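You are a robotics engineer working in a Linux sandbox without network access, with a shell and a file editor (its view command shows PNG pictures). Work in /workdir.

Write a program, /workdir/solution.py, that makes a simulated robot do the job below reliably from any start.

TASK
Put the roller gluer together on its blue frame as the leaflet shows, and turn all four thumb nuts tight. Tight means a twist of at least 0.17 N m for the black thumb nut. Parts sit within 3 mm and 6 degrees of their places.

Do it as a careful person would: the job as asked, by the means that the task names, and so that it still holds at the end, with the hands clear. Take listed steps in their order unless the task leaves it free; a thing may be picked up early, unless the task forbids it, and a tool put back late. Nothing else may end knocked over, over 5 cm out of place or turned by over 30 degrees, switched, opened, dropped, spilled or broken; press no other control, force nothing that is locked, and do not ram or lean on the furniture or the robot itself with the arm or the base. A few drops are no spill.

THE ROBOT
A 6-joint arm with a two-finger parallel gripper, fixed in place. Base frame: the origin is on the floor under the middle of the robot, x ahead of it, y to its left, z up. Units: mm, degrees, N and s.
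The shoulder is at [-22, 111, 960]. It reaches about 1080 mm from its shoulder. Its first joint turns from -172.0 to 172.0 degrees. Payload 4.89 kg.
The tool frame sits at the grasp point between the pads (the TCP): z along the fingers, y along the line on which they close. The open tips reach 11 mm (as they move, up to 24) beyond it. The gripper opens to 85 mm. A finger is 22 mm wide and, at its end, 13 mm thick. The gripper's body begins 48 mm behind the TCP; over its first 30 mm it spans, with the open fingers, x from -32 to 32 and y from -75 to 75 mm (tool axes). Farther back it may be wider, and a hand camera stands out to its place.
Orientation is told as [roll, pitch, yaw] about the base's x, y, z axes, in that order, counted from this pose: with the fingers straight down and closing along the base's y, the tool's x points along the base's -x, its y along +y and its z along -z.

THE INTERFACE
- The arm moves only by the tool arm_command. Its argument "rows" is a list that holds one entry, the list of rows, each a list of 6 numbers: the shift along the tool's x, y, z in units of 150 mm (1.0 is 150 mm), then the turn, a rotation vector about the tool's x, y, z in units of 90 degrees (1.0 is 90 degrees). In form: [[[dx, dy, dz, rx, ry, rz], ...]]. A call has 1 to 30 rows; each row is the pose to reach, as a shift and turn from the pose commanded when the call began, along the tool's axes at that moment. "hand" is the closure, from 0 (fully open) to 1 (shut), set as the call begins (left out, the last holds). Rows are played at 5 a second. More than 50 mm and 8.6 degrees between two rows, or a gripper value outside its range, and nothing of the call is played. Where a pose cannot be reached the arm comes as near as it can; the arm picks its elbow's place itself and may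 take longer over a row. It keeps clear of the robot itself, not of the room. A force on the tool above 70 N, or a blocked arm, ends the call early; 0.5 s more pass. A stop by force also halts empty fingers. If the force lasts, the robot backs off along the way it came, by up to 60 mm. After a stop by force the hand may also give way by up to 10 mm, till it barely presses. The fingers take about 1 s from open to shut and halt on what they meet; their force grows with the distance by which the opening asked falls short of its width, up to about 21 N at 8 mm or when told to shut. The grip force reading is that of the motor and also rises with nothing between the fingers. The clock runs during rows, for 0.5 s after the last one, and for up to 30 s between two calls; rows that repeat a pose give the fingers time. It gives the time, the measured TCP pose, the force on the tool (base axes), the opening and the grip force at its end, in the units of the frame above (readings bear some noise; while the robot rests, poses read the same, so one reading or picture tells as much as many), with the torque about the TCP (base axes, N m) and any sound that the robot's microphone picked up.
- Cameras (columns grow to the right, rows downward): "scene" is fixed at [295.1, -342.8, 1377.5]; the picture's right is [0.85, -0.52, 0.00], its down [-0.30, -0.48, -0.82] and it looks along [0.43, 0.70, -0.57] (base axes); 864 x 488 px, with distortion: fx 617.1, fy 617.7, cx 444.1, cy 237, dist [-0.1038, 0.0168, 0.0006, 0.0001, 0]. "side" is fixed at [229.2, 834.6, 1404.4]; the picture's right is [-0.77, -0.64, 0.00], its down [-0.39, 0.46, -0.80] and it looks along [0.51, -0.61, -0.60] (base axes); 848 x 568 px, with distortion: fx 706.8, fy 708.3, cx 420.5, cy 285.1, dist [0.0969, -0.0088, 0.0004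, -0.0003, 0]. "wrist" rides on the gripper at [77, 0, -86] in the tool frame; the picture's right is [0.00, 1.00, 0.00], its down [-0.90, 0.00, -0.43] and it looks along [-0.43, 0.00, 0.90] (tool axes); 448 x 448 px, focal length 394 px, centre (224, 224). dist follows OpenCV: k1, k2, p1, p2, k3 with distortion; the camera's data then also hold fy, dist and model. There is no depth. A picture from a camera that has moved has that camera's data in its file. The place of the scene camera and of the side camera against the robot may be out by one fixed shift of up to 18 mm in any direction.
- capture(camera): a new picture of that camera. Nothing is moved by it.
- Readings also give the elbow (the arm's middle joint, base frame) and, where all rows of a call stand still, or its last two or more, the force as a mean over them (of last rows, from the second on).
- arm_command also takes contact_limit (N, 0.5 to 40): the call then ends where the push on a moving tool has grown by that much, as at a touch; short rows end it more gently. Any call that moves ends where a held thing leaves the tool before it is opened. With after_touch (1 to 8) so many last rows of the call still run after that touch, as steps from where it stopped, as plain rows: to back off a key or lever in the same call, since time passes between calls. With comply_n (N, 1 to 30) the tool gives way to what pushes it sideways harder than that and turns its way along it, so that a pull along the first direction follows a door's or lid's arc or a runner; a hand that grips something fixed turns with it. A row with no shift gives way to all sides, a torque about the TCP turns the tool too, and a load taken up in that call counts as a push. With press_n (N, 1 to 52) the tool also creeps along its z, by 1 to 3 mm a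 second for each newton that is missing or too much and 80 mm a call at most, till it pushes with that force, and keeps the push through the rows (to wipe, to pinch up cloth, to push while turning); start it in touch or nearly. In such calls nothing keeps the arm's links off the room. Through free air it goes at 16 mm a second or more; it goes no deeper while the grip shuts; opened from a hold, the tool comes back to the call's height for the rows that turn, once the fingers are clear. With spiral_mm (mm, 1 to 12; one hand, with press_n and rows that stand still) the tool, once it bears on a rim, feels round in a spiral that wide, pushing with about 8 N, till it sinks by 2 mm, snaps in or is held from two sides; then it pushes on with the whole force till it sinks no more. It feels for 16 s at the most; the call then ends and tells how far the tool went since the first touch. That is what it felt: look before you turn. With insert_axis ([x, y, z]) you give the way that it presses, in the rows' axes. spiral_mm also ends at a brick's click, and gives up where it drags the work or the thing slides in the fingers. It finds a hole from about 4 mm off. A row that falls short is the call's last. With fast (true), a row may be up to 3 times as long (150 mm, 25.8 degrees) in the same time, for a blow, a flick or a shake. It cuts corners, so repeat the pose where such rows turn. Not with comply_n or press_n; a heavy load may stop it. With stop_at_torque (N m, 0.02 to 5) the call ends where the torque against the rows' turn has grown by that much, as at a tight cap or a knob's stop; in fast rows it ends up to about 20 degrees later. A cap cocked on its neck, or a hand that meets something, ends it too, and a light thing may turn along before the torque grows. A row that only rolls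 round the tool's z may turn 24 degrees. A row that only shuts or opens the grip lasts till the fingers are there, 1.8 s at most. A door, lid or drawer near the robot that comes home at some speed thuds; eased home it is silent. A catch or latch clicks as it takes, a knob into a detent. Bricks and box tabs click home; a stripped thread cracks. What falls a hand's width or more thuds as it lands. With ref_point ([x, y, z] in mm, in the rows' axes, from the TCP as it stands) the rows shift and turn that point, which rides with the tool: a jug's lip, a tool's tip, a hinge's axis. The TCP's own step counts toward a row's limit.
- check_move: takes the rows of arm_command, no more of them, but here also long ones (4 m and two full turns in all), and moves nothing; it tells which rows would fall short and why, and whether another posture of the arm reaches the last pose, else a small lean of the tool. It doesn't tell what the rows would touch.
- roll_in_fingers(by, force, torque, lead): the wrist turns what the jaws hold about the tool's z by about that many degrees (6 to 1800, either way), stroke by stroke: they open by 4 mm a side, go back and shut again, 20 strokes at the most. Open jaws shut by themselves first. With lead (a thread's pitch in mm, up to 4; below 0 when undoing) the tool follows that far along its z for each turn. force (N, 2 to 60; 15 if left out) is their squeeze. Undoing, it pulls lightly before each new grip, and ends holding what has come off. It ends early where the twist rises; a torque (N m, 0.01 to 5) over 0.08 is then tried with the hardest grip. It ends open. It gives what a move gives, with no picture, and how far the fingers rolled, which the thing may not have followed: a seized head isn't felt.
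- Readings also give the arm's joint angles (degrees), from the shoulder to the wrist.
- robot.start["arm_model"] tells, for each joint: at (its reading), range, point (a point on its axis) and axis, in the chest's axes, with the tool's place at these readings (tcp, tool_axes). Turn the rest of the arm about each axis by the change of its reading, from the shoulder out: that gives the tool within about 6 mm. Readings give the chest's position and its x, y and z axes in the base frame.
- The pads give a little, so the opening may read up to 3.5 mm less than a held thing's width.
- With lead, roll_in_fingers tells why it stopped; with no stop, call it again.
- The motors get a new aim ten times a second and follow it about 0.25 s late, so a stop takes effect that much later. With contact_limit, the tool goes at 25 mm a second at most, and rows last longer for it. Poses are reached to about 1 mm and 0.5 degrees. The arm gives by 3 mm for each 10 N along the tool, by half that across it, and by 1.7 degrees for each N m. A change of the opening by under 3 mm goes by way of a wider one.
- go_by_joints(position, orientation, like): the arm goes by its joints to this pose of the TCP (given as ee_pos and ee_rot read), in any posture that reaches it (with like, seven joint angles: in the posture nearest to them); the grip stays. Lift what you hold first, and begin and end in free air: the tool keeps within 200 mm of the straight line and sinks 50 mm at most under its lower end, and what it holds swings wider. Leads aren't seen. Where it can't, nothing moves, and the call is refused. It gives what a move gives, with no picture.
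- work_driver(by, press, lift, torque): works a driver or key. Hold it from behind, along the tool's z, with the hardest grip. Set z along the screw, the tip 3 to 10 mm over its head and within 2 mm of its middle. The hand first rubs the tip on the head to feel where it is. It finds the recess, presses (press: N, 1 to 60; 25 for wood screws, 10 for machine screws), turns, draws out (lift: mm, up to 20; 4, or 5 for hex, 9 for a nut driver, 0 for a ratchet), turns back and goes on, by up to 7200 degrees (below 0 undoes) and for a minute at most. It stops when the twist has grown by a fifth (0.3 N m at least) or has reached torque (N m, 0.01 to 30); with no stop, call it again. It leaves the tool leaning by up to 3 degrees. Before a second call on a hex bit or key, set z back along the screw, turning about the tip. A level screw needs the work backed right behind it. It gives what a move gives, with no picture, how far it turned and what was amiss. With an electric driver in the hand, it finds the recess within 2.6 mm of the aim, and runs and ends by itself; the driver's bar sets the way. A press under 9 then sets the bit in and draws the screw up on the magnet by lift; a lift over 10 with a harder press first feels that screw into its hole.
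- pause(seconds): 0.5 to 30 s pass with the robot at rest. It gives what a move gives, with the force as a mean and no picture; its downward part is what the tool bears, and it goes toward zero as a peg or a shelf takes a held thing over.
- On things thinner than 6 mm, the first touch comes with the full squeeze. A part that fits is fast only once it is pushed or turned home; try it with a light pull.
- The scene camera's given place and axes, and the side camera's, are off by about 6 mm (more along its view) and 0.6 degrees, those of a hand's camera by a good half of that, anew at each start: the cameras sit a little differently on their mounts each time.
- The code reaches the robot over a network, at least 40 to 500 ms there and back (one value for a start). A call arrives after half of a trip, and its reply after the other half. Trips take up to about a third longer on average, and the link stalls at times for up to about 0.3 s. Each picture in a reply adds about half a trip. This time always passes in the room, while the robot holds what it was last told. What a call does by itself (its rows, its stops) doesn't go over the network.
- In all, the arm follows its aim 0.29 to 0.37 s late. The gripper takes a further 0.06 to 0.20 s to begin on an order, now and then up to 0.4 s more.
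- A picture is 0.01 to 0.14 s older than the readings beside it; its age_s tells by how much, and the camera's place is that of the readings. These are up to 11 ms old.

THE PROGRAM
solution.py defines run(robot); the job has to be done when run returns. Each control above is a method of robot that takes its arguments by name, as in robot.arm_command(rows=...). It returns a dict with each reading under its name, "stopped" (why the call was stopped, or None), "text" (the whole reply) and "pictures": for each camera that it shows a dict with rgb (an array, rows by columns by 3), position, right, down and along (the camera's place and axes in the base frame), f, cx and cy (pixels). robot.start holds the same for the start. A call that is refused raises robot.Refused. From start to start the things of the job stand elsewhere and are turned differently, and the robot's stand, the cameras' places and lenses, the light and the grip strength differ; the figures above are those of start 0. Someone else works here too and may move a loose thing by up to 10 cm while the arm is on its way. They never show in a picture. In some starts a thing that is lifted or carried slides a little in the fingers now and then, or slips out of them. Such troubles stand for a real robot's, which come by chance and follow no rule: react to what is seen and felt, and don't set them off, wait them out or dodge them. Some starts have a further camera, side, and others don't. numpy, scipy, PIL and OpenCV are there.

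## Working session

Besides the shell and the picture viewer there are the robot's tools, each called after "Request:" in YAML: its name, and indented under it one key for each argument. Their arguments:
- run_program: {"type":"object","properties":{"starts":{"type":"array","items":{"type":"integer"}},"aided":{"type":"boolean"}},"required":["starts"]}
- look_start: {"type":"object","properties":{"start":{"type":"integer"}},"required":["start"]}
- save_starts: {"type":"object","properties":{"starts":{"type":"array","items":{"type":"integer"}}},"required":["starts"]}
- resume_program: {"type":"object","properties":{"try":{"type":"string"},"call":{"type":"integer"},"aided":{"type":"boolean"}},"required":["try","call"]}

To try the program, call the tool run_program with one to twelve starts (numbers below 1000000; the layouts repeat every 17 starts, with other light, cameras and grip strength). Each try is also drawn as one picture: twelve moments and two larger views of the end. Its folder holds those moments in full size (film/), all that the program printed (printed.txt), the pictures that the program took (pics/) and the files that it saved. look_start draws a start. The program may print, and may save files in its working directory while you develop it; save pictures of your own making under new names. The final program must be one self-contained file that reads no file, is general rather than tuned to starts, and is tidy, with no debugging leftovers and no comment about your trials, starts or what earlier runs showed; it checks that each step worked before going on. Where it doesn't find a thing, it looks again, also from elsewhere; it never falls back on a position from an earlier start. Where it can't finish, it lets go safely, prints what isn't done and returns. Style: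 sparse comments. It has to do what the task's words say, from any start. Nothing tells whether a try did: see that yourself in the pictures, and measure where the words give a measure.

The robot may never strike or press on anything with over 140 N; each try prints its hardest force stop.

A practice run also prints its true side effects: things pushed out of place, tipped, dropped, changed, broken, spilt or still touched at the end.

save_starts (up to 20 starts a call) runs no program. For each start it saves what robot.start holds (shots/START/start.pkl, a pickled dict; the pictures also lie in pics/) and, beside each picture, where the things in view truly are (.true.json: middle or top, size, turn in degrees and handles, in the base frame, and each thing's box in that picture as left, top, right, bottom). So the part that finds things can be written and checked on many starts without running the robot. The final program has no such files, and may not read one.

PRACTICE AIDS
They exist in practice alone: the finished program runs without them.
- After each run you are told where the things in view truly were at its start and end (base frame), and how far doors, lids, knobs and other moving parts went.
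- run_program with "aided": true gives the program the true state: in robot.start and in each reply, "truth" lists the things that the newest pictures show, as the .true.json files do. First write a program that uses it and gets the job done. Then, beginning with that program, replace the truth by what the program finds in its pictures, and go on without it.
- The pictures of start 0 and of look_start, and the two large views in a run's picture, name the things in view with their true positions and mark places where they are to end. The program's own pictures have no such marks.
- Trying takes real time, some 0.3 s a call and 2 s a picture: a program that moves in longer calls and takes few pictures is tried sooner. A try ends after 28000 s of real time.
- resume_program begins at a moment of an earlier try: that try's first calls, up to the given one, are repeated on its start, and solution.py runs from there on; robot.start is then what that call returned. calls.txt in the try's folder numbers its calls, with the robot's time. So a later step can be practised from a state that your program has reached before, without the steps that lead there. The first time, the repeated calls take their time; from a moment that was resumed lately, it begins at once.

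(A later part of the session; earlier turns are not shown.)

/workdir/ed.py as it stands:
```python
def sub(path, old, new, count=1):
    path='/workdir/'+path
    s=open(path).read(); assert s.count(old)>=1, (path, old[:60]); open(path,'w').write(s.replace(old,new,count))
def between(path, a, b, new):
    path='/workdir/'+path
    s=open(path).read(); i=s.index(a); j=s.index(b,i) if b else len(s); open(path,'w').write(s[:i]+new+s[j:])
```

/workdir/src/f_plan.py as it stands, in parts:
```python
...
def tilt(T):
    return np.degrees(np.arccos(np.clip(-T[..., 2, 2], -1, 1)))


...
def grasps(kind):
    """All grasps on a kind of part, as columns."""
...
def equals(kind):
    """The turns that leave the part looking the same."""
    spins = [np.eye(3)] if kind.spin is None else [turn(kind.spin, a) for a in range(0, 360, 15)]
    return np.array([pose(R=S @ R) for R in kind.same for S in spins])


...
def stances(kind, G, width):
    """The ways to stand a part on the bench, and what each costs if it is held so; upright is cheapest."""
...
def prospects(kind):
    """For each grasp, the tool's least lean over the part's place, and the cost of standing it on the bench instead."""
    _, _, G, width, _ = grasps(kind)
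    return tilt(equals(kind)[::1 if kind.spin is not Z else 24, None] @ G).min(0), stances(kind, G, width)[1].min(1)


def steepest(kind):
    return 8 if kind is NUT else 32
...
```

```bash
cd /workdir; cat > e1.py <<'EOF'
from ed import *
sub('src/f_plan.py', '''    _, _, G, width, _ = grasps(kind)
    return tilt(equals(kind)[::1 if kind.spin is not Z else 24, None] @ G).min(0), stances(kind, G, width)[1].min(1)
''', '''    _, _, G, width, _ = grasps(kind)
    lean = tilt(G[:, :3, 2] @ -equals(kind)[:, 2, :3].T).min(1)
    batches = np.array_split(np.arange(len(G)), len(G) // 2000 + 1)
    return lean, np.concatenate([stances(kind, G[i], width[i])[1].min(1) for i in batches])
''')
EOF
cat dev.py; sed -n 95,215p src/g_job.py
```

```text
# dev helpers: `from dev import *` gives the whole program plus drawing tools
import build, ld, pickle, time, json, glob
from tools import sheet
open('/tmp/_sol.py','w').write(build.source())
exec(compile(build.source(),'/tmp/_sol.py','exec'))
np.set_printoptions(suppress=True,precision=2,linewidth=200)
def draw(view,things,K=2,col=(255,0,255),im=None,crop=None):
    if im is None: im=cv2.resize(np.clip(view.rgb,0,255).astype('u1'),None,fx=K,fy=K,interpolation=cv2.INTER_CUBIC)
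    for th in things:
        p=apply(th.T,th.shape.seen_edges(apply(inv(th.T),view.eye))[0])
        p=p[apply(inv(view.T),p)[:,2]>5]
        for u in (view.project(p)+.5)*K-.5:
            if abs(u).max()<5000: cv2.circle(im,(int(round(u[0])),int(round(u[1]))),1 if K>2 else 0,col,-1)
    if crop is not None:
        c=((view.project(crop[0])+.5)*K).astype(int); h=int(crop[1]*K); im=np.pad(im,((h,h),(h,h),(0,0))); c=np.clip(c,0,im.shape[0]-2*h); im=im[c[1]:c[1]+2*h,c[0]:c[0]+2*h]
    return im
KN={k.name:k for k in KINDS}
def load_view(path):
    d=pickle.load(open(path,'rb')); v=View.__new__(View)
    v.rgb=balanced(d['rgb'].astype('f4')); v.f=np.array([394.2,394.2]); v.centre=np.array([223.5,223.5]); v.size=np.array([448,448])
    v.tool,v.mount,v.fingers=d['tool'],d['mount'],hand_shape(round(d['width']),False)
    th=[Thing(FRAME if i==0 else KN[n].shape if n else CRADLE,T,KN.get(n)) for i,(n,T,f) in enumerate(d['things'])]
    for t,(n,T,f) in zip(th,d['things']): t.fitted=f
    return v,th,d

    def frame_guesses(self, view):
        found = []
        for _, p in sorted(blobs(view, "blue", 75, 30), key=lambda blob: -blob[0])[:4]:
            if 300 < norm((p - self.arm.shoulder)[:2]) < 1000:
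                poses = [flat(p[0], p[1], 0, yaw) @ flat(0, 25, 0) for yaw in range(0, 360, 15)]
                found.append(scan(FRAME, view, poses, 24)[0])
        return sorted(found, key=lambda guess: -guess[0])

    def find_frame(self):
        arm, pictures = self.arm, self.robot.start["pictures"]
        guesses = [guess for camera in ("scene", "side") if camera in pictures
                   for guess in self.frame_guesses(View(pictures[camera], arm.origin))]
        guesses.sort(key=lambda guess: -guess[0])
        places = [apply(T, (0, -30, 30)) for score, T in guesses[:3] if score > 0.2]
        places += [arm.shoulder * (1, 1, 0) + turn(Z, a) @ (650, 0, 30) for a in (0, 25, -25, 50, -50, 75, -75)]
        for place in places:
            view = self.glance(place, 360, 0, -15)
            for score, F in self.frame_guesses(view)[:1]:
                if score > 0.4 and (views := self.measure_frame(F, view)):
                    return views
        raise Unfinished("the blue frame was not found")

    def measure_frame(self, F, first):
        """Looks at the frame from all sides, corrects the camera's mount, and takes up the frame's axes."""
        arm, views = self.arm, [first]
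        for roll, lean, distance in ((0, 5, 250), (95, 10, 270), (160, -15, 300), (-95, 10, 270)):
            views.append(self.glance(apply(F, (0, -25, 55)), distance, roll, lean))
        F = search(FRAME, F, views, leeway((5, 5, 3), (0, 0, 4)))[0]
        F, support = calibrate(arm.mount, F, views, (8, 6, 4, 3, 2))
        if support < 0.55:
            arm.mount[:] = GIVEN_MOUNT
            return None
        views += [self.glance(apply(F, (x, y, 0)), 370) for x, y in SURVEY]
        F = calibrate(arm.mount, F, views, (4, 3, 2, 2, 1.5, 1.5))[0]
        arm.rebase(F)
        for view in views:
            view.tool = inv(F) @ view.tool
        return views

    def survey(self):
        bench, views = self.bench, self.find_frame()
        bench.find_cradle(views)
        bench.stock(views)
        for view in views:
            bench.chart(view)
        for x, y in ((0, -40), *SURVEY):
            bench.stock(views)
            if not bench.missing():
                break
            with contextlib.suppress(Upset):
                views = views[-9:] + [self.view_of((x, y, 0), 340, 90)]
        bench.foreign = bench.unknown() > 0

    def review(self, view, *known):
        """Forgets the loose parts that are no longer where the view should show them."""
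        for thing in self.bench.loose():
            if thing not in (self.held, *known):
                stencil = Stencil(view, thing.shape, thing.T, self.bench.others(thing))
                amiss = stencil.share > 0.7 and stencil.score(thing.T[None])[0] < 0.3
                if amiss and not self.bench.follow(thing, [view]):
                    self.bench.lose(thing)

    def confirm(self, thing, first):
        """Keeps a part that one view has shown only if another shows it too."""
        second = self.second_view(thing, first)
        if not (self.bench.follow(thing, [first, second], free=True) and self.bench.follow(thing, [second], free=True)):
            self.bench.things.remove(thing)

    def seek(self, step):
        """Looks again where something was amiss, and then all over the bench for what was lost or is needed now."""
        bench, views = self.bench, []
        doubtful = [(*thing.T[:2, 3], 0) for thing in bench.doubtful]
        places = doubtful + [(0, -40, 40)] + [(x, y, 0) for x, y in SURVEY]
        for n, (roll, place) in enumerate(itertools.product((0, 90, -90), places)):
            wanted = {thing.kind for thing in bench.doubtful} | (set() if bench.loose(step.kind) else {step.kind})
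            if n >= len(doubtful) and not wanted & {*bench.missing()}:
                break
            views = views[-3:] + [self.view_of(place, 340, roll)]
            self.review(views[-1])
            bench.stock(views)
            known = list(bench.things)
            bench.find_in_place(step, views[-1])
            bench.stock(views, wanted)
            for thing in bench.others(*known):
                self.confirm(thing, views[-1])
        bench.doubtful = []

    # -- taking and laying down

    def take(self, thing, plan, *purpose):
        """Picks the thing up; returns the plan by which it is held, or None."""
        arm, bench = self.arm, self.bench
        if (plan.cost > 40 or thing.shunned) and self.draw_out(thing):
            return None
        for _ in range(4):
            above = arm.within_reach(raised(thing.T @ plan.G, 70))
            self.travel(above, plan.opening)
            count, view = len(bench.things), self.look()
            if not bench.follow(thing, [view]):
                bench.lose(thing)
            self.review(view, thing)
            if len(bench.things) < count:
                return None
            T = thing.T @ plan.G
            if self.space().cost(T, plan.width, plan.opening) == np.inf:
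                plan = self.space().pick(thing, *purpose)
                if not plan:
                    return None
            elif max(gap(above, arm.within_reach(raised(T, 70)))) < 3:
                break
        T = thing.T @ plan.G
        arrived = self.close_in(T)
        if arrived:
            arm.grip(0)
        if not arrived or not 0.85 * plan.width - 4 < arm.width < plan.width + 3:
            thing.shunned.append(T)
            bench.doubtful.append(thing)
            if arrived:
                arm.grip(plan.opening)
            return None
```

```bash
cd /workdir; cat src/a_geom.py src/b_model.py
```

```text
"""Puts the roller gluer together on its blue frame and turns its four thumb nuts tight.

The hand's camera finds the frame and the parts by fitting solid models to its pictures. Each part is then
gripped, measured in the fingers, lowered by feel, and looked at in its place before the next is begun.
Lengths are in mm and angles in degrees; poses are 4 x 4 matrices, in the frame's axes once it has been found.
"""
import collections
import contextlib
import copy
import functools
import itertools
import math
import re

import cv2
import numpy as np
from scipy import ndimage
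from scipy.spatial.transform import Rotation

X, Y, Z = np.eye(3)
DOWN = np.diag([-1.0, 1.0, -1.0])


# ---------------------------------------------------------------- poses

def turn(axis, degrees):
    return Rotation.from_rotvec(np.asarray(axis, float) * degrees, degrees=True).as_matrix()


def pose(p=(0, 0, 0), R=None):
    T = np.eye(4)
    T[:3, 3] = p
    if R is not None:
        T[:3, :3] = R
    return T


def flat(x, y, z, yaw=0.0):
    return pose((x, y, z), turn(Z, yaw))


def inv(T):
    return pose(-T[:3, :3].T @ T[:3, 3], T[:3, :3].T)


def apply(T, points):
    return np.asarray(points, float) @ T[:3, :3].T + T[:3, 3]


def shifted(T, by):
    return pose(T[:3, 3] + by, T[:3, :3])


def nudged(T, d):
    """T shifted by d[:3] and turned about its own origin by d[3:] degrees, in the outer axes."""
    return pose(T[:3, 3] + d[:3], turn(d[3:], 1) @ T[:3, :3])


def rotvec(R):
    return Rotation.from_matrix(R).as_rotvec(degrees=True)


def norm(v):
    return math.hypot(*v)


def cross(a, b):
    return np.array([a[1] * b[2] - a[2] * b[1], a[2] * b[0] - a[0] * b[2], a[0] * b[1] - a[1] * b[0]])


def unit(v):
    return np.asarray(v, float) / max(norm(v), 1e-12)


def angle(a, b):
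    return math.degrees(math.acos(np.clip(unit(a) @ unit(b), -1, 1)))


def yaw_of(v):
    return math.degrees(math.atan2(v[1], v[0]))


def gap(A, B):
    return norm(A[:3, 3] - B[:3, 3]), norm(rotvec(A[:3, :3] @ B[:3, :3].T))


# ---------------------------------------------------------------- solids

class Box:
    def __init__(self, centre, size, paint=None):
        self.c, self.h, self.paint = np.array(centre, float), np.array(size, float) / 2, paint

    def distance(self, p):
        q = np.abs(p - self.c) - self.h
        return np.linalg.norm(np.maximum(q, 0), axis=-1) + np.minimum(q.max(-1), 0)

    def span(self, o, d):
        middle, half = (self.c[:, None] - o) / d, self.h[:, None] / np.abs(d)
        return (middle - half).max(0), (middle + half).min(0)

    def edges(self, step):
        for k in range(3):
            n = max(2, round(2 * self.h[k] / step))
            for i in (-1, 1):
                for j in (-1, 1):
                    p = np.tile(np.roll([0.0, i, j], k), (n, 1))
                    p[:, k] = (np.arange(n) + 0.5) * 2 / n - 1
                    yield self.c + p * self.h, np.tile(np.eye(3)[k], (n, 1))

    def outline(self, eye, step):
        return []

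    def skin(self, step):
        axes = [np.linspace(-1, 1, max(2, math.ceil(2 * h / step) + 1)) for h in self.h]
        g = np.stack(np.meshgrid(*axes), -1).reshape(-1, 3)
        return self.c + g[np.abs(g).max(1) > 0.999] * self.h


class Cyl:
    def __init__(self, centre, axis, diameter, length, paint=None):
        self.c, self.k, self.r, self.l, self.paint = np.array(centre, float), axis, diameter / 2, length / 2, paint
        self.a, self.u, self.v = np.roll(np.eye(3), -axis, 0)

    def distance(self, p):
        p = p - self.c
        a, b = np.hypot(p @ self.u, p @ self.v) - self.r, np.abs(p[..., self.k]) - self.l
        return np.hypot(np.maximum(a, 0), np.maximum(b, 0)) + np.minimum(np.maximum(a, b), 0)

    def span(self, o, d):
        (oa, ou, ov), (da, du, dv) = ([w[(self.k + i) % 3] for i in range(3)] for w in (o - self.c[:, None], d))
        a, b = du * du + dv * dv, ou * du + ov * dv
        root = a * self.r ** 2 - (ou * dv - ov * du) ** 2
        s, middle, half = np.sqrt(np.maximum(root, 0)), -oa / da, self.l / np.abs(da)
        return np.maximum((-b - s) / a, middle - half), np.where(root > 0, np.minimum((s - b) / a, middle + half), -1e9)

    def ring(self, step):
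        t = np.linspace(0, 2 * np.pi, max(12, round(2 * np.pi * self.r / step)), endpoint=False)[:, None] + 0.1
        return np.cos(t) * self.u + np.sin(t) * self.v

    def edges(self, step):
        out = self.ring(step)
        for end in (-1, 1):
            yield self.c + end * self.l * self.a + self.r * out, np.cross(self.a, out)

    def outline(self, eye, step):
        e = eye - self.c
        e = e - (e @ self.a) * self.a
        if norm(e) < 1.2 * self.r:
            return []
        n = max(2, round(2 * self.l / step))
        line = self.c + ((np.arange(n) + 0.5) * 2 / n - 1)[:, None] * self.l * self.a
        cos = self.r / norm(e)
        side = np.cross(self.a, unit(e)) * math.sqrt(1 - cos * cos)
        return [(line + self.r * (cos * unit(e) + s * side), np.tile(self.a, (n, 1))) for s in (-1, 1)]

    def skin(self, step):
        out = self.ring(step)
        along = np.linspace(-self.l, self.l, max(2, math.ceil(2 * self.l / step) + 1))
        rings = [(t, self.r) for t in along]
        rings += [(t, r) for t in along[[0, -1]] for r in np.arange(self.r - step, 0, -step)]
        return self.c + np.concatenate([t * self.a + r * out for t, r in rings])


class Shape:
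    """A union of boxes and cylinders, less some cuts."""

    def __init__(self, solids, cuts=(), step=2.0):
        self.solids, self.cuts, self.step = solids, cuts, step
        found = [(p, t, np.full(len(p), i if i < len(solids) else 0))
                 for i, s in enumerate([*solids, *cuts]) for p, t in s.edges(step)]
        p, t, owner = map(np.concatenate, zip(*found))
        u = np.cross(t, np.where(np.abs(t[:, 2:]) > 0.9, X, Z))
        u = np.where(np.abs(t[:, :1]) + np.abs(t[:, 2:]) < 1e-6, X, u)
        u /= np.linalg.norm(u, axis=1, keepdims=True)
        v = np.cross(t, u)
        filled = sum(self.distance(p + 0.4 * (math.cos(a) * u + math.sin(a) * v)) < 0
                     for a in (np.arange(8) + 0.5) * np.pi / 4)
        crease = filled % 4 != 0
        self.points, self.tangents, self.owner = p[crease], t[crease], owner[crease]
        skin = np.concatenate([s.skin(4.0) for s in solids])
        self.skin = skin[self.distance(skin) < 0.005]
        self.lo, self.hi = self.skin.min(0), self.skin.max(0)
        self.radius = float(np.linalg.norm(self.skin, axis=1).max())
        self.bounds = Box((self.lo + self.hi) / 2, self.hi - self.lo + 1)
        self.corners = np.stack(np.meshgrid(*zip(self.lo, self.hi)), -1).reshape(-1, 3)

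    def distance(self, p):
        d = np.min([s.distance(p) for s in self.solids], 0)
        for cut in self.cuts:
            d = np.maximum(d, -cut.distance(p))
        return d

    def cast(self, o, d):
        """Where rays o + t d first meet the shape (inf for a miss), and which solid they meet."""
        shape = np.broadcast_shapes(o.shape, d.shape)
        o, d = (np.broadcast_to(w, shape).reshape(-1, 3).T.copy() for w in (o, np.where(np.abs(d) < 1e-7, 1e-7, d)))
        depth, which = np.full(d.shape[1], np.inf), np.zeros(d.shape[1], int)
        near, far = self.bounds.span(o, d)
        close = np.flatnonzero(near < far)
        if len(close):
            o, d, hits = o[:, close], d[:, close], []
            holes = [cut.span(o, d) for cut in self.cuts]
            for solid in self.solids:
                near, far = solid.span(o, d)
                for a, b in holes:
                    near = np.where((a <= near + 1e-6) & (b > near), b, near)
                hits.append(np.where((near < far - 1e-6) & (far > 0), near, np.inf))
            depth[close], which[close] = np.min(hits, 0), np.argmin(hits, 0)
        return depth.reshape(shape[:-1]), which.reshape(shape[:-1])

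    def hides(self, eye, p, slack=0.7):
        d = p - eye
        length = np.sqrt(np.einsum("ij,ij->i", d, d))
        return self.cast(eye, d / length[:, None])[0] < length - slack

    def seen_edges(self, eye):
        found = [(self.points, self.tangents, self.owner)]
        for i, solid in enumerate(self.solids):
            found += [(p, t, np.full(len(p), i)) for p, t in solid.outline(eye, self.step)]
        p, t, owner = map(np.concatenate, zip(*found))
        seen = ~self.hides(eye, p) & (self.distance(p) > -0.2)
        return p[seen], t[seen], owner[seen]


# ---------------------------------------------------------------- the kit

BENCH = 740.0
POST_STUDS = ((52, 19.5), (-52, -19.5))
FEED_STUDS = ((26, -68), (26, -123))


def frame_shape():
    solids = [Box((0, 0, 5.15), (147.2, 88.2, 10.3), "blue"), Box((10.3, -89.7, 5.15), (58.3, 95.2, 10.3), "blue"),
              Box((11, -92.85, 31.8), (45.3, 79.2, 53.5), "blue")]
    for i in (-1, 1):
        solids += [Box((52 * i, 0, 14.3), (11.6, 30, 18.6), "blue"),
                   Box((24.8 * i, 0, 10.8), (2.1, 38.3, 11.7), "blue"),
                   Box((0, 37.8 * i, 10.8), (28.2, 2.1, 11.7), "blue")]
        for j in (-1, 1):
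            solids += [Box((52 * i, 19.5 * j, 55.1), (10.8, 12.7, 100.3), "blue"),
                       Cyl((67 * i, 36 * j, 11), 2, 6.8, 3, "pale")]
    solids += [Cyl((x, y, 114.65), 2, 5.85, 29.3, "pale") for x, y in POST_STUDS]
    solids += [Cyl((x, y, 68.3), 2, 5.85, 36.6, "pale") for x, y in FEED_STUDS]
    return Shape(solids, step=3.0)


def cradle_shape():
    walls = [Box((52 * i, 0, 18.5), (12, 109, 37), "wood") for i in (-1, 1)]
    return Shape([Box((0, 0, 2.8), (116, 109, 5.6), "wood"), *walls],
                 [Box((52 * i, 28 * j, 34), (12.02, 12.4, 6.02)) for i in (-1, 1) for j in (-1, 1)], step=3.0)


def bearing_shape(height, paint, notches):
    flanges = [Box((8.1 * i, 0, 0), (3, 34, height), paint) for i in (-1, 1)]
    cuts = [cut for k in notches for cut in (Cyl((0, 0, height / 2 * k), 0, 10.4, 19.22),
                                             Box((0, 0, (height / 2 + 0.49) * k), (19.22, 10.4, 1)))]
    return Shape([Box((0, 0, 0), (13.2, 24, height), paint), *flanges], cuts, step=1.5)


def roller_shape(diameter, length, paint, handwheel):
    solids = [Cyl((0, 0, 0), 0, diameter, length, paint), Cyl((0, 0, 0), 0, 16, 82, "pale")]
    if handwheel:
        return Shape(solids + [Cyl((9, 0, 0), 0, 10, 144, "pale"), Cyl((84, 0, 0), 0, 41.6, 11.4, "black")])
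    return Shape(solids + [Cyl((0, 0, 0), 0, 10, 126, "pale")])


def pan_shape():
    walls = [Box((20.5 * i, 0, 0), (2.4, 69.8, 24), "orange") for i in (-1, 1)]
    ends = [Box((0, 33.6 * i, 0), (43.4, 2.6, 24), "orange") for i in (-1, 1)]
    return Shape([Box((0, 0, -10.6), (41.4, 67.8, 2.8), "orange"), *walls, *ends])


def holes(places, diameter, depth, z=0):
    return [Cyl((x, y, z), 2, diameter, depth + 0.02) for x, y in places]


def tip_reach(width):
    """How far the finger tips stand beyond the TCP."""
    return np.sqrt(57.15 ** 2 - (np.minimum(width, 86) / 2 - 4.9) ** 2) - 32.5


@functools.lru_cache(None)
def hand_shape(width, whole=True):
    tip, y = tip_reach(width), width / 2
    solids = []
    for i in (-1, 1):
        solids += [Box((0, i * (y + 3.3), tip - 19), (22, 6.6, 38)), Box((0, i * (y + 10), tip - 23), (15, 7, 46)),
                   Box((0, i * (y + 17), tip - 52), (27, 28, 19)), Box((0, i * (y + 7), tip - 48), (39, 13, 18))]
    if whole:
        for i in (-1, 1):
            solids += [Box((0, i * (y + 31.5), tip - 0.2 * width - 46), (13, 14, 40)),
                       Box((0, i * (min(y, 34) + 25), -50), (27, 38, 30)), Box((0, i * 56, -79), (27, 38, 34))]
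        solids += [Box((0, 0, -66), (40, 2 * max(y + 8, 38), 36)), Cyl((0, 0, -66), 2, 64, 36),
                   Cyl((0, 0, -163), 2, 78, 158), Box((79.5, 0, -101.5), (33, 26, 41)),
                   Box((-42, 0, -101.5), (22, 40, 35))]
    return Shape(solids, step=10.0)


class Kind:
    """A sort of part.

    grips: (middle, closing axis, width, half size of the patch that the pads can bear on)
    same: axes about which a half turn changes nothing
    rests: the turns by which it can lie other than upright
    spin: the axis of a round part
    """

    def __init__(self, name, count, shape, grips, same, rests, spin=None):
        self.name, self.count, self.shape, self.grips, self.spin = name, count, shape, grips, spin
        self.paint = shape.solids[0].paint
        self.same = [np.eye(3)] + [turn(axis, 180) for axis in same]
        self.rests = [np.eye(3)] + [turn(axis, degrees) for axis, degrees in rests]
        body = shape.solids[0].skin(4.0) if spin is X else shape.skin
        self.radius = math.sqrt(np.ptp(body[:, 0]) * np.ptp(body[:, 1]) / math.pi)

    def resting(self, R, x, y):
        return pose((x, y, -(self.shape.skin @ R[2]).min()), R)


def bearing(name, height, paint, notches):
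    grips = [((0, 0, 0), X, 19.2, (0, 17, height / 2)), ((0, 0, 0), Y, 34, (9.6, 0, height / 2))]
    both = len(notches) == 2
    return Kind(name, 2, bearing_shape(height, paint, notches), grips, [Z, X, Y] if both else [Z],
                [(X, 90), (Y, 90)] + ([] if both else [(X, 180)]))


def roller(name, diameter, length, paint, handwheel):
    grips = [((0, 0, 0), Y, diameter, (length / 2, 0, 0)),
             ((0, 0, diameter / 4 + 4), X, length, (0, 8, diameter / 4 - 4.5))]
    grips += [((x, 0, 0), Y, 16, (8, 0, 0)) for x in (length / 2 + 14, -length / 2 - 14)]
    return Kind(name, 1, roller_shape(diameter, length, paint, handwheel), grips, [] if handwheel else [Z], [], spin=X)


FRAME, CRADLE = frame_shape(), cradle_shape()
LOWER = bearing("brass lower bearing", 21, "brass", [1])
MIDDLE = bearing("white middle bearing", 41, "pale", [-1, 1])
TOP = bearing("red top bearing", 21, "red", [-1])
GLUE_ROLLER = roller("brass glue roller", 47.6, 17.4, "brass", True)
PRESS_ROLLER = roller("green press roller", 32, 44, "green", False)
PAN = Kind("orange glue pan", 1, pan_shape(),
           [((0, 0, 0), Y, 70, (22, 0, 12)), ((0, 0, 0), X, 44, (0, 35, 12)),
            *(((20.5 * i, 0, 0), X, 2.6, (0, 32, 12)) for i in (-1, 1)),
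            *(((0, 33.5 * i, 0), Y, 2.6, (19, 0, 12)) for i in (-1, 1))],
           same=[Z], rests=[(X, 180), (Y, 90), (X, 90)])
BRIDGE = Kind("silver bridge plate", 1,
              Shape([Box((0, 0, -9), (128, 58, 8), "pale"), Box((0, 0, 3), (39, 11.6, 20), "pale")],
                    holes(POST_STUDS, 7.6, 8, -9)),
              [((0, 0, 4), Y, 11.6, (19.5, 0, 9)), ((0, 0, -9), Y, 58, (64, 0, 4))],
              same=[Z], rests=[(X, 142), (X, 180), (Y, 90)])
FEED = Kind("cream feed plate", 1,
            Shape([Box((0, 0, 0), (58, 102, 10), "pale")], holes(((17, -36), (17, 19)), 7.5, 10)),
            [((0, 0, 0), X, 58, (0, 51, 5))],
            same=[], rests=[(Y, 180), (X, 90)])
BAR = Kind("purple guide bar", 1,
           Shape([Box((0, 0, 0), (18, 80, 14), "purple")], holes(((0, -27.5), (0, 27.5)), 7.5, 14)),
           [((0, 0, 0), X, 18, (0, 40, 7)), ((0, 0, 0), Z, 14, (9, 40, 0)), ((0, 0, 0), Y, 80, (9, 0, 7))],
           same=[Z, X, Y], rests=[(Y, 90)])
BUFFER = Kind("yellow rubber buffer", 2,
              Shape([Cyl((0, 0, 0), 2, 18, 10, "yellow")], holes([(0, 0)], 7.1, 10), step=1.0),
              [((0, 0, 0), Y, 18, (0, 0, 5))],
              same=[X], rests=[(X, 90)], spin=Z)
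NUT = Kind("black thumb nut", 4,
           Shape([Cyl((0, 0, 2.35), 2, 22.8, 11.2, "black"), Cyl((0, 0, -5), 2, 13.5, 6, "black")],
                 holes([(0, 0)], 6.1, 16), step=1.0),
           [((0, 0, 2.1), Y, 23.5, (0, 0, 5.9))],
           same=[], rests=[(X, 180), (X, 90)], spin=Z)
KINDS = [PRESS_ROLLER, GLUE_ROLLER, PAN, BAR, TOP, BUFFER, LOWER, BRIDGE, FEED, MIDDLE, NUT]

# The leaflet's steps: the part, its place, how far above that it first meets the frame, and how far it may be
# left to slide down by itself.
Step = collections.namedtuple("Step", "kind goal entry slide", defaults=(0,))
HOVER = 6
STEPS = [Step(PAN, flat(0, 0, 23), 6, 4),
         *(Step(LOWER, flat(x, 0, 34.5), 81.5, 28) for x in (-52, 52)),
         Step(GLUE_ROLLER, flat(0, 0, 45), 66),
         *(Step(MIDDLE, flat(x, 0, 65.5), 60.5) for x in (-52, 52)),
         Step(PRESS_ROLLER, flat(0, 0, 86), 25),
         *(Step(TOP, flat(x, 0, 96.5), 19.5) for x in (-52, 52)),
         Step(BRIDGE, flat(0, 0, 120), 23),
         *(Step(BUFFER, flat(x, y, 120), 15) for x, y in POST_STUDS),
         *(Step(NUT, flat(x, y, 133), 5) for x, y in POST_STUDS),
         Step(FEED, flat(9, -87, 64), 28.5),
         Step(BAR, flat(26, -95.5, 76), 18.5),
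         *(Step(NUT, flat(x, y, 91), 4.5) for x, y in FEED_STUDS)]


class Thing:
    def __init__(self, shape, T, kind=None):
        self.shape, self.T, self.kind = shape, T, kind
        self.fitted, self.tight, self.moves, self.shunned, self.cached = False, False, 0, [], (None, None)

    def relief(self):
        """The lowest corner of the thing's outline in plan, and its heights from there in cells of 1 mm."""
        if self.cached[0] is not self.T:
            plan = apply(self.T, self.shape.skin)[:, :2]
            lo, hi = np.floor(plan.min(0)).astype(int) - 1, np.ceil(plan.max(0)).astype(int) + 2
            above = np.stack(np.meshgrid(*map(np.arange, lo, hi), [500], indexing="ij"), -1)[:, :, 0]
            depth = self.shape.cast(apply(inv(self.T), above), -self.T[2, :3])[0]
            self.cached = self.T, (lo, np.maximum(500 - depth, 0))
        return self.cached[1]

    def hides(self, eye, p):
        back = inv(self.T)
        return self.shape.hides(apply(back, eye), apply(back, p))
```

```bash
cd /workdir; cat src/c_arm.py src/e_world.py
```

```text
# ---------------------------------------------------------------- the arm

UPPER_ARM, FOREARM, SIDE_OFFSET, WRIST_LINK, HAND_LENGTH = 425.0, 392.0, 134.0, 100.0, 242.0
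TIGHTENING_TORQUE, ENOUGH_TORQUE, THREAD_PITCH = 0.25, 0.195, 1.0


def closure(width):
    return float(np.clip(1 - width / 85, 0, 1))


class Arm:
    """Poses are told in the working axes, into which origin takes the base frame."""

    def __init__(self, robot):
        self.robot, start = robot, robot.start
        self.origin, self.mount, self.offsets, self.view = flat(0, 0, -BENCH), GIVEN_MOUNT.copy(), [], None
        first_joint = np.array(start["arm_model"]["point"][0]) @ np.array(start["chest axes"])
        self.shoulder = apply(self.origin, start["chest position"] + first_joint)
        self.note(start)

    def note(self, reply):
        R = Rotation.from_euler("xyz", reply["ee_rot"], degrees=True).as_matrix() @ DOWN
        self.reading = pose(reply["ee_pos"], R)
        self.width, self.force = reply["grip_width"], self.origin[:3, :3] @ reply["contact_force"]
        self.stopped, self.text = reply.get("stopped"), reply["text"]

    @property
    def tool(self):
        return self.origin @ shifted(self.reading, np.median(self.offsets, 0) if self.offsets else 0)

    @property
    def downward(self):
        return [float(v) for v in -self.tool[2, :3]]

    def rebase(self, F):
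        self.origin, self.shoulder = inv(F) @ self.origin, apply(inv(F), self.shoulder)

    def look(self):
        view = View(self.robot.capture(camera="wrist")["pictures"]["wrist"], self.origin, self.mount, self.width)
        self.offsets.append((inv(self.origin) @ view.tool - self.reading)[:3, 3])
        self.view = view
        return view

    def would_show(self, T, points, others):
        view = copy.copy(self.view)
        view.tool = T
        return view.shows(points, others, border=12).mean()

    def links(self, p, z):
        """For a TCP and tool axis: the arm plane's normal, the last link's direction, and the forearm's end."""
        wrist = p - HAND_LENGTH * z - self.shoulder
        bearing = math.atan2(wrist[1], wrist[0]) - math.asin(SIDE_OFFSET / max(norm(wrist[:2]), SIDE_OFFSET))
        side = np.array([-math.sin(bearing), math.cos(bearing), 0])
        out = unit(cross(z, side))
        return side, out, wrist - WRIST_LINK * out - SIDE_OFFSET * side

    def roll(self, T):
        out = self.links(T[:3, 3], T[:3, 2])[1]
        return math.degrees(math.atan2(T[:3, 0] @ cross(out, T[:3, 2]), -T[:3, 0] @ out))

    def rolled(self, p, z, roll):
        out = self.links(p, z)[1]
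        x = turn(z, roll) @ -out
        return pose(p, np.column_stack([x, cross(z, x), z]))

    def slack(self, T):
        return UPPER_ARM + FOREARM - norm(self.links(T[:3, 3], T[:3, 2])[2])

    def reaches(self, T, spare=1.5):
        side, _, end = self.links(T[:3, 3], T[:3, 2])
        return (norm(end) < UPPER_ARM + FOREARM - spare and end @ cross(side, Z) > 170
                and T[2, 2] < -0.3 and abs(self.roll(T)) < 165)

    def within_reach(self, T):
        return shifted(T, 1.15 * max(1.5 - self.slack(T), 0) * unit((self.shoulder - T[:3, 3]) * (1, 1, 0)))

    def bones(self, T):
        """Points along the middle of the forearm and wrist."""
        side, out, end = self.links(T[:3, 3], T[:3, 2])
        length = min(norm(end), UPPER_ARM + FOREARM)
        ahead = (UPPER_ARM ** 2 - FOREARM ** 2 + length ** 2) / (2 * length)
        elbow = unit(end) * ahead + cross(unit(end), side) * math.sqrt(max(UPPER_ARM ** 2 - ahead ** 2, 0))
        knee = end + SIDE_OFFSET * side
        return self.shoulder + np.concatenate([np.linspace(elbow, end, 13)[5:-1], np.linspace(end - 25 * side, knee, 6),
                                               np.linspace(knee - 10 * out, knee + WRIST_LINK * out, 4)])

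    def line(self, A, B, step, swing=7.0):
        """Poses from A to B on a straight line, rolling the way that the last joint allows."""
        r0, r1 = self.roll(A), self.roll(B)
        if gap(A, B)[1] < 3:
            r1 = r0 + (r1 - r0 + 180) % 360 - 180
        n = max(1, math.ceil(max(norm(B[:3, 3] - A[:3, 3]) / step, gap(A, B)[1] / swing, abs(r1 - r0) / swing)))
        while True:
            poses = [self.rolled(A[:3, 3] + (B - A)[:3, 3] * t, unit(A[:3, 2] + (B - A)[:3, 2] * t), r0 + (r1 - r0) * t)
                     for t in np.arange(1, n + 1) / n]
            if all(gap(a, b)[1] < 8.2 for a, b in zip([A] + poses, poses)) or n > 150:
                return poses
            n += 1 + n // 5

    def play(self, poses, **options):
        """Runs through the poses; False if something ended that early."""
        origin = self.tool
        for i in range(0, len(poses), 30):
            steps = [inv(origin) @ T for T in poses[i:i + 30]]
            rows = [[float(v) for v in np.r_[D[:3, 3] / 150, rotvec(D[:3, :3]) / 90]] for D in steps]
            self.note(self.robot.arm_command(rows=[rows], **options))
            if self.stopped or "out of reach" in self.text:
                return False
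            origin = poses[i + len(rows) - 1]
        return True

    def rows(self, path, step):
        """Poses about this far apart along a path."""
        rows, last, before = [], self.tool, self.tool
        for corner in path:
            for T in self.line(before, corner, step / 3, 2.7):
                if gap(last, T)[0] > step or gap(last, T)[1] > 8:
                    rows, last = rows + [before], before
                before = T
            before = corner
        return rows + path[-1:]

    def move(self, T, step=30.0, rest=1, **options):
        return self.play(self.line(self.tool, T, step) + [T] * rest, **options)

    def twist(self, degrees):
        """Screws a nut down; True once it is tight."""
        self.note(self.robot.roll_in_fingers(by=degrees, torque=TIGHTENING_TORQUE, lead=THREAD_PITCH))
        slipped = re.search(r"at about ([\d.]+) N m", self.text)
        return "rose to the torque" in self.text or bool(slipped) and float(slipped[1]) > ENOUGH_TORQUE

    def feel(self, press, radius):
        """Presses straight down and circles until what is held sinks in."""
        still = [[0.0] * 6] * 2
        self.note(self.robot.arm_command(rows=[still], press_n=press, spiral_mm=radius, insert_axis=self.downward))

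    def grip(self, width):
        self.play([self.tool] * 2, hand=closure(width))


# ---------------------------------------------------------------- the bench, in the frame's axes

ON_BENCH = leeway((3, 3, 0), (0, 0, 5))
MAP_CORNER, MAP_SIZE, COARSE = np.array([-520, -340]), np.array([1000, 840]), 4


def lookup(grid, p, cell=1):
    i = np.clip(np.rint((p[..., :2] - MAP_CORNER) / cell).astype(int), 0, MAP_SIZE // cell - 1)
    return grid[i[..., 0], i[..., 1]]


def grown(grid, by):
    return cv2.dilate(grid, cv2.getStructuringElement(cv2.MORPH_ELLIPSE, (2 * by + 1, 2 * by + 1)))


def levelled(kind, T):
    """The same pose of a round part, spun on its axis so that its y is level."""
    if kind.spin is None or abs(T[2, :3] @ kind.spin) > 0.999:
        return T
    axis = T[:3, :3] @ kind.spin
    y = unit(np.cross(Z, axis))
    axes = [axis, y, np.cross(axis, y)] if kind.spin is X else [np.cross(y, axis), y, axis]
    return pose(T[:3, 3], np.column_stack(axes))


def rested(kind, T):
    """The pose made level if the part lies nearly flat on the bench."""
    if kind.spin is not X:
        up = np.eye(3)[np.abs(T[2, :3]).argmax()] * np.sign(T[2, :3])
        flat_pose = kind.resting(turn(unit(cross(T[:3, :3] @ up, Z)), angle(T[:3, :3] @ up, Z)) @ T[:3, :3], *T[:2, 3])
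        if gap(T, flat_pose)[0] < 3 and gap(T, flat_pose)[1] < 8:
            T = flat_pose
    return levelled(kind, T)


def apart(a, b):
    return b.shape.distance(apply(inv(b.T) @ a.T, a.shape.skin)).min()


def possible(thing, others):
    """Whether a thing could lie there, neither sunk nor floating; a roller may lie on a part not yet found."""
    near = [other for other in others if norm((other.T - thing.T)[:3, 3]) < other.shape.radius + thing.shape.radius + 5]
    clearance = min([apply(thing.T, thing.shape.skin)[:, 2].min()] + [apart(thing, other) for other in near])
    return -3.5 < clearance < (22 if thing.kind.spin is X else 4)


class Sighting:
    """A pose of a part fitted to views, and how well it fits."""

    def __init__(self, kind, T, views, spread, others, reaches=(4, 3, 2, 1.5)):
        views = [view for view in views if view.shows(apply(T, kind.shape.skin[::7]), others).mean() > 0.15]
        self.T, self.colour, self.edges, self.evidence, self.share, self.ground = T, 0, 0, -1e9, 0, 0
        if not views:
            return
        T, found, count = refine(kind.shape, T, views, spread, others, reaches)
        self.T, self.edges, self.evidence = T, found / max(count, 20), found - 1.8 * (count - found)
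        stencils = [Stencil(view, kind.shape, T, others) for view in views]
        self.colour, self.share = colour_score(stencils, T[None])[0], max(s.share for s in stencils)
        self.ground = np.concatenate([s.ground(T, others) for s in stencils] + [[0]]).mean()

    @property
    def merit(self):
        return self.colour + self.edges + min(self.ground, 0.6) / 2

    @property
    def sound(self):
        return self.colour > 0.35 and self.edges > 0.55 and self.merit > 1.5 or self.colour > 0.1 and self.edges > 0.88

    @property
    def plausible(self):
        """Good enough for a part that is expected there."""
        return self.sound or self.colour > 0.15 and self.edges > 0.7


class Bench:
    def __init__(self):
        self.things, self.doubtful = [Thing(FRAME, np.eye(4))], []
        axes = [np.arange(a, a + n, COARSE) for a, n in zip(MAP_CORNER, MAP_SIZE)]
        self.cells = np.stack(np.meshgrid(*axes, [0], indexing="ij"), -1)[:, :, 0].astype(float)
        self.bare, self.covered, self.foreign = np.zeros((3, *self.cells.shape[:2]), bool)

    def others(self, *things):
        return [thing for thing in self.things if thing not in things]

    def loose(self, kind=None):
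        return [thing for thing in self.things if thing.kind and not thing.fitted and kind in (None, thing.kind)]

    def missing(self):
        return [kind for kind in KINDS for _ in range(kind.count - sum(thing.kind is kind for thing in self.things))]

    def lose(self, thing):
        self.things.remove(thing)
        self.doubtful.append(thing)

    def pinned(self, thing):
        """Whether another loose part lies over this one."""
        above = cv2.erode(self.heights([other for other in self.loose() if other is not thing], False), np.ones((3, 3)))
        p = apply(thing.T, thing.shape.skin)
        return (lookup(above, p) - p[:, 2]).max() > 8

    def chart(self, view):
        """Notes where the view shows bare bench, and where something that is not known."""
        cells = self.cells.reshape(-1, 3)
        shown = np.flatnonzero(view.shows(cells, self.things))
        u, v = np.rint(view.project(cells[shown])).astype(int).T
        bare = view.likeness[0, v, u] > 0.5
        self.bare.flat[shown[bare]] = self.covered.flat[shown[~bare]] = True

    def within(self, p):
        """Whether a place is on the known bench, and not on something that stood there before the work began."""
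        away = np.linalg.norm((self.cells - p)[..., :2], axis=2)
        return self.bare[away < 70].any() and self.foreign[away < 12].sum() < 12

    def unknown(self):
        """Coarse heights for what is not modelled: low clutter, and the leaflets that lean back behind the work."""
        clutter = cv2.morphologyEx((self.covered & ~self.bare).astype(np.uint8), cv2.MORPH_OPEN, np.ones((3, 3)))
        behind = self.cells[..., 1]
        bare = cv2.morphologyEx(self.bare.astype(np.uint8), cv2.MORPH_OPEN, np.ones((3, 3))) > 0
        foot = ndimage.grey_closing(np.where(bare, behind, -1e3).max(1), 21)
        known = (foot > 200) & ((behind > foot[:, None]) & (clutter > 0)).any(1)
        usual = np.median(foot[known]) if known.any() else 1e3
        foot = np.where(known, foot, np.maximum(foot, usual))
        return np.maximum(18 * clutter, np.clip(1.8 * (behind - foot[:, None]), 0, 290)).astype(np.float32)

    def heights(self, things, unknown=True):
        grid = np.repeat(np.repeat(self.unknown(), COARSE, 0), COARSE, 1) if unknown else np.zeros(MAP_SIZE, np.float32)
        for thing in things:
            lo, patch = thing.relief()
            i, j = lo - MAP_CORNER
            if min(i, j) >= 0:
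                window = grid[i:i + patch.shape[0], j:j + patch.shape[1]]
                np.maximum(window, patch[:window.shape[0], :window.shape[1]], out=window)
        return grid

    def floors(self, kind, place, view):
        """The heights of the known surfaces on which a part seen in this direction could be lying."""
        middle = kind.resting(np.eye(3), 0, 0)[2, 3]
        z = np.arange(140.0, 2, -1)
        below = lookup(self.heights(self.things, False), view.at_height(view.project(place), z[:, None] + middle))
        found = z[np.abs(below - z) <= 0.5]
        return [*found[np.diff(found, prepend=999) < -8][:2], 0]

    def guesses(self, kind, place, view, others, tumbled):
        poses, floors = [], self.floors(kind, place, view) if tumbled else [0]
        for rest, floor in itertools.product(kind.rests if tumbled else kind.rests[:1], floors):
            upright = abs(rest[2, 2]) > 0.9
            for yaw in range(0, 360 if kind is GLUE_ROLLER or not upright else 1 if kind.spin is Z else 180, 15):
                T = kind.resting(turn(Z, yaw) @ rest, 0, 0)
                poses.append(pose(view.at_height(view.project(place), T[2, 3] + floor), T[:3, :3]))
        return scan(kind.shape, view, poses, 0.6 * kind.radius, others)

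    def identify(self, kind, guesses, views, others, tumbled):
        """The best fit that can be had from these guesses."""
        shape, (top, T) = kind.shape, guesses[0]
        points = apply(T, shape.skin[::7])
        views = sorted(views, key=lambda v: norm(v.eye - T[:3, 3]) / (0.01 + v.shows(points, others).mean() ** 2))[:3]
        found = []
        for score, T in guesses[:10 if tumbled else 4]:
            if score < 0.6 * top or found and max(s.merit for s in found) > 1.95 and not tumbled:
                break
            found.append(Sighting(kind, search(shape, T, views, ON_BENCH, others, 1)[0], views, ON_BENCH, others))
            if tumbled or kind.spin is X:
                ray = np.r_[unit(views[0].eye - T[:3, 3]) * 12, 0, 0, 0]
                spread = np.column_stack([leeway(3, (0, 10, 6) if kind.spin is X else 12, T[:3, :3]), ray])
                T = search(shape, nudged(T, ray), views, spread, others, 4)[0]
                found.append(Sighting(kind, T, views, spread / 2, others))
        best = max(found, key=lambda s: s.merit)
        flips = [turn(axis, 180) for axis in ((X, Y, Z) if tumbled else (Z,) if kind in (FEED, GLUE_ROLLER) else ())]
        rivals = [Sighting(kind, best.T @ pose(R=R), views, leeway((2, 2, 1), 1), others)
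                  for R in flips if not any(np.allclose(R, S) for S in kind.same)]
        return max([best] + [s for s in rivals if s.colour > best.colour - 0.1], key=lambda s: s.evidence)

    def find(self, kind, views, tumbled=False, but=None):
        """Yields sightings of parts of this kind that are not yet known, the likeliest first."""
        def new(p, view):
            alike = [t for t in self.others(but)[1:] if any(s.paint == kind.paint for s in t.shape.solids)]
            return view.shows(p + [(0, 0, 0), (5, 0, 0), (-5, 0, 0), (0, 5, 0), (0, -5, 0)], alike).mean() > 0.5

        height, leads = kind.resting(np.eye(3), 0, 0)[2, 3], []
        spots = [(contrast, p, view) for view in (views[-1:] if tumbled else views)
                 for contrast, p in blobs(view, kind.paint, kind.radius, height) if not tumbled or self.within(p)]
        spots.sort(key=lambda spot: -spot[0])
        for contrast, p, view in spots:
            if len(leads) == 12 or contrast <= 0.25 * spots[0][0]:
                break
            if sum(norm(p - q) < 20 for _, q, _ in leads) < 2 and new(p, view):
                leads.append((self.guesses(kind, p, view, self.others(but), tumbled), p, view))
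        for guesses, p, view in sorted(leads, key=lambda lead: -lead[0][0][0])[:2 * kind.count + 3]:
            if guesses[0][0] > 0.2 and new(p, view):
                seen = self.identify(kind, guesses, views, self.others(but), tumbled)
                if seen.sound and seen.ground > 0.35 and possible(Thing(kind.shape, seen.T, kind), self.others(but)):
                    yield seen

    def find_cradle(self, views):
        guesses = [scan(CRADLE, view, [flat(p[0], p[1], 0, yaw) for yaw in range(0, 180, 15)], 24, self.things)[0]
                   for view in views for contrast, p in blobs(view, "wood", 60, 20)
                   if contrast > 0.15 and norm(p) < 320]
        guesses, fits = sorted(guesses, key=lambda guess: -guess[0])[:2], []
        for (_, guess), yaw in itertools.product(guesses, (0, 90)):
            T, score = search(CRADLE, guess @ flat(0, 0, 0, yaw), views, leeway((8, 8, 0), (0, 0, 5)), self.things)
            T, found, count = refine(CRADLE, T, views, ON_BENCH, self.things, (8, 6, 4, 3, 2, 1.5))
            if score > 0.3:
                fits.append((found / max(count, 1), T))
        if fits:
            self.things.append(Thing(CRADLE, max(fits, key=lambda fit: fit[0])[1]))

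    def find_in_place(self, step, view):
        """Adds the step's part if it has dropped into its place, or hangs on the way there."""
        kind = step.kind
        if kind in self.missing():
            seen = max((Sighting(kind, step.goal @ flat(0, 0, height), [view], leeway((1.5, 1.5, 3), 2), self.things)
                        for height in np.arange(0, step.entry + 3, 4)), key=lambda s: s.merit)
            if seen.sound and possible(Thing(kind.shape, seen.T, kind), self.things):
                self.things.append(Thing(kind.shape, levelled(kind, seen.T), kind))

    def stock(self, views, fallen=None):
        """Adds the parts that the views show, up to the number in the kit; fallen kinds may lie any way up."""
        for kind in KINDS:
            missing, found = self.missing().count(kind), []
            if not missing or fallen is not None and kind not in fallen:
                continue
            for seen in self.find(kind, views, tumbled=fallen is not None):
                found.append((seen.merit, Thing(kind.shape, rested(kind, seen.T), kind)))
                self.things.append(found[-1][1])
                if sum(merit > 1.9 for merit, _ in found) >= missing:
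                    break
            for _, thing in sorted(found, key=lambda item: -item[0])[missing:]:
                self.things.remove(thing)

    def follow(self, thing, views, free=False):
        """Fits a known part anew to these views; False if they do not show it there."""
        kind, others = thing.kind, self.others(thing)
        free = free or kind.spin is X or abs(apply(thing.T, thing.shape.skin)[:, 2].min()) > 0.01
        spread = leeway(2, 2) if free else ON_BENCH
        seen = Sighting(kind, thing.T, views, spread, others)
        if not seen.sound or seen.merit < 1.8:
            rival = Sighting(kind, search(thing.shape, thing.T, views, 2 * spread, others)[0], views, spread, others)
            seen = max(seen, rival, key=lambda s: s.merit)
        if seen.plausible:
            thing.T = rested(kind, seen.T)
        return seen.plausible
```

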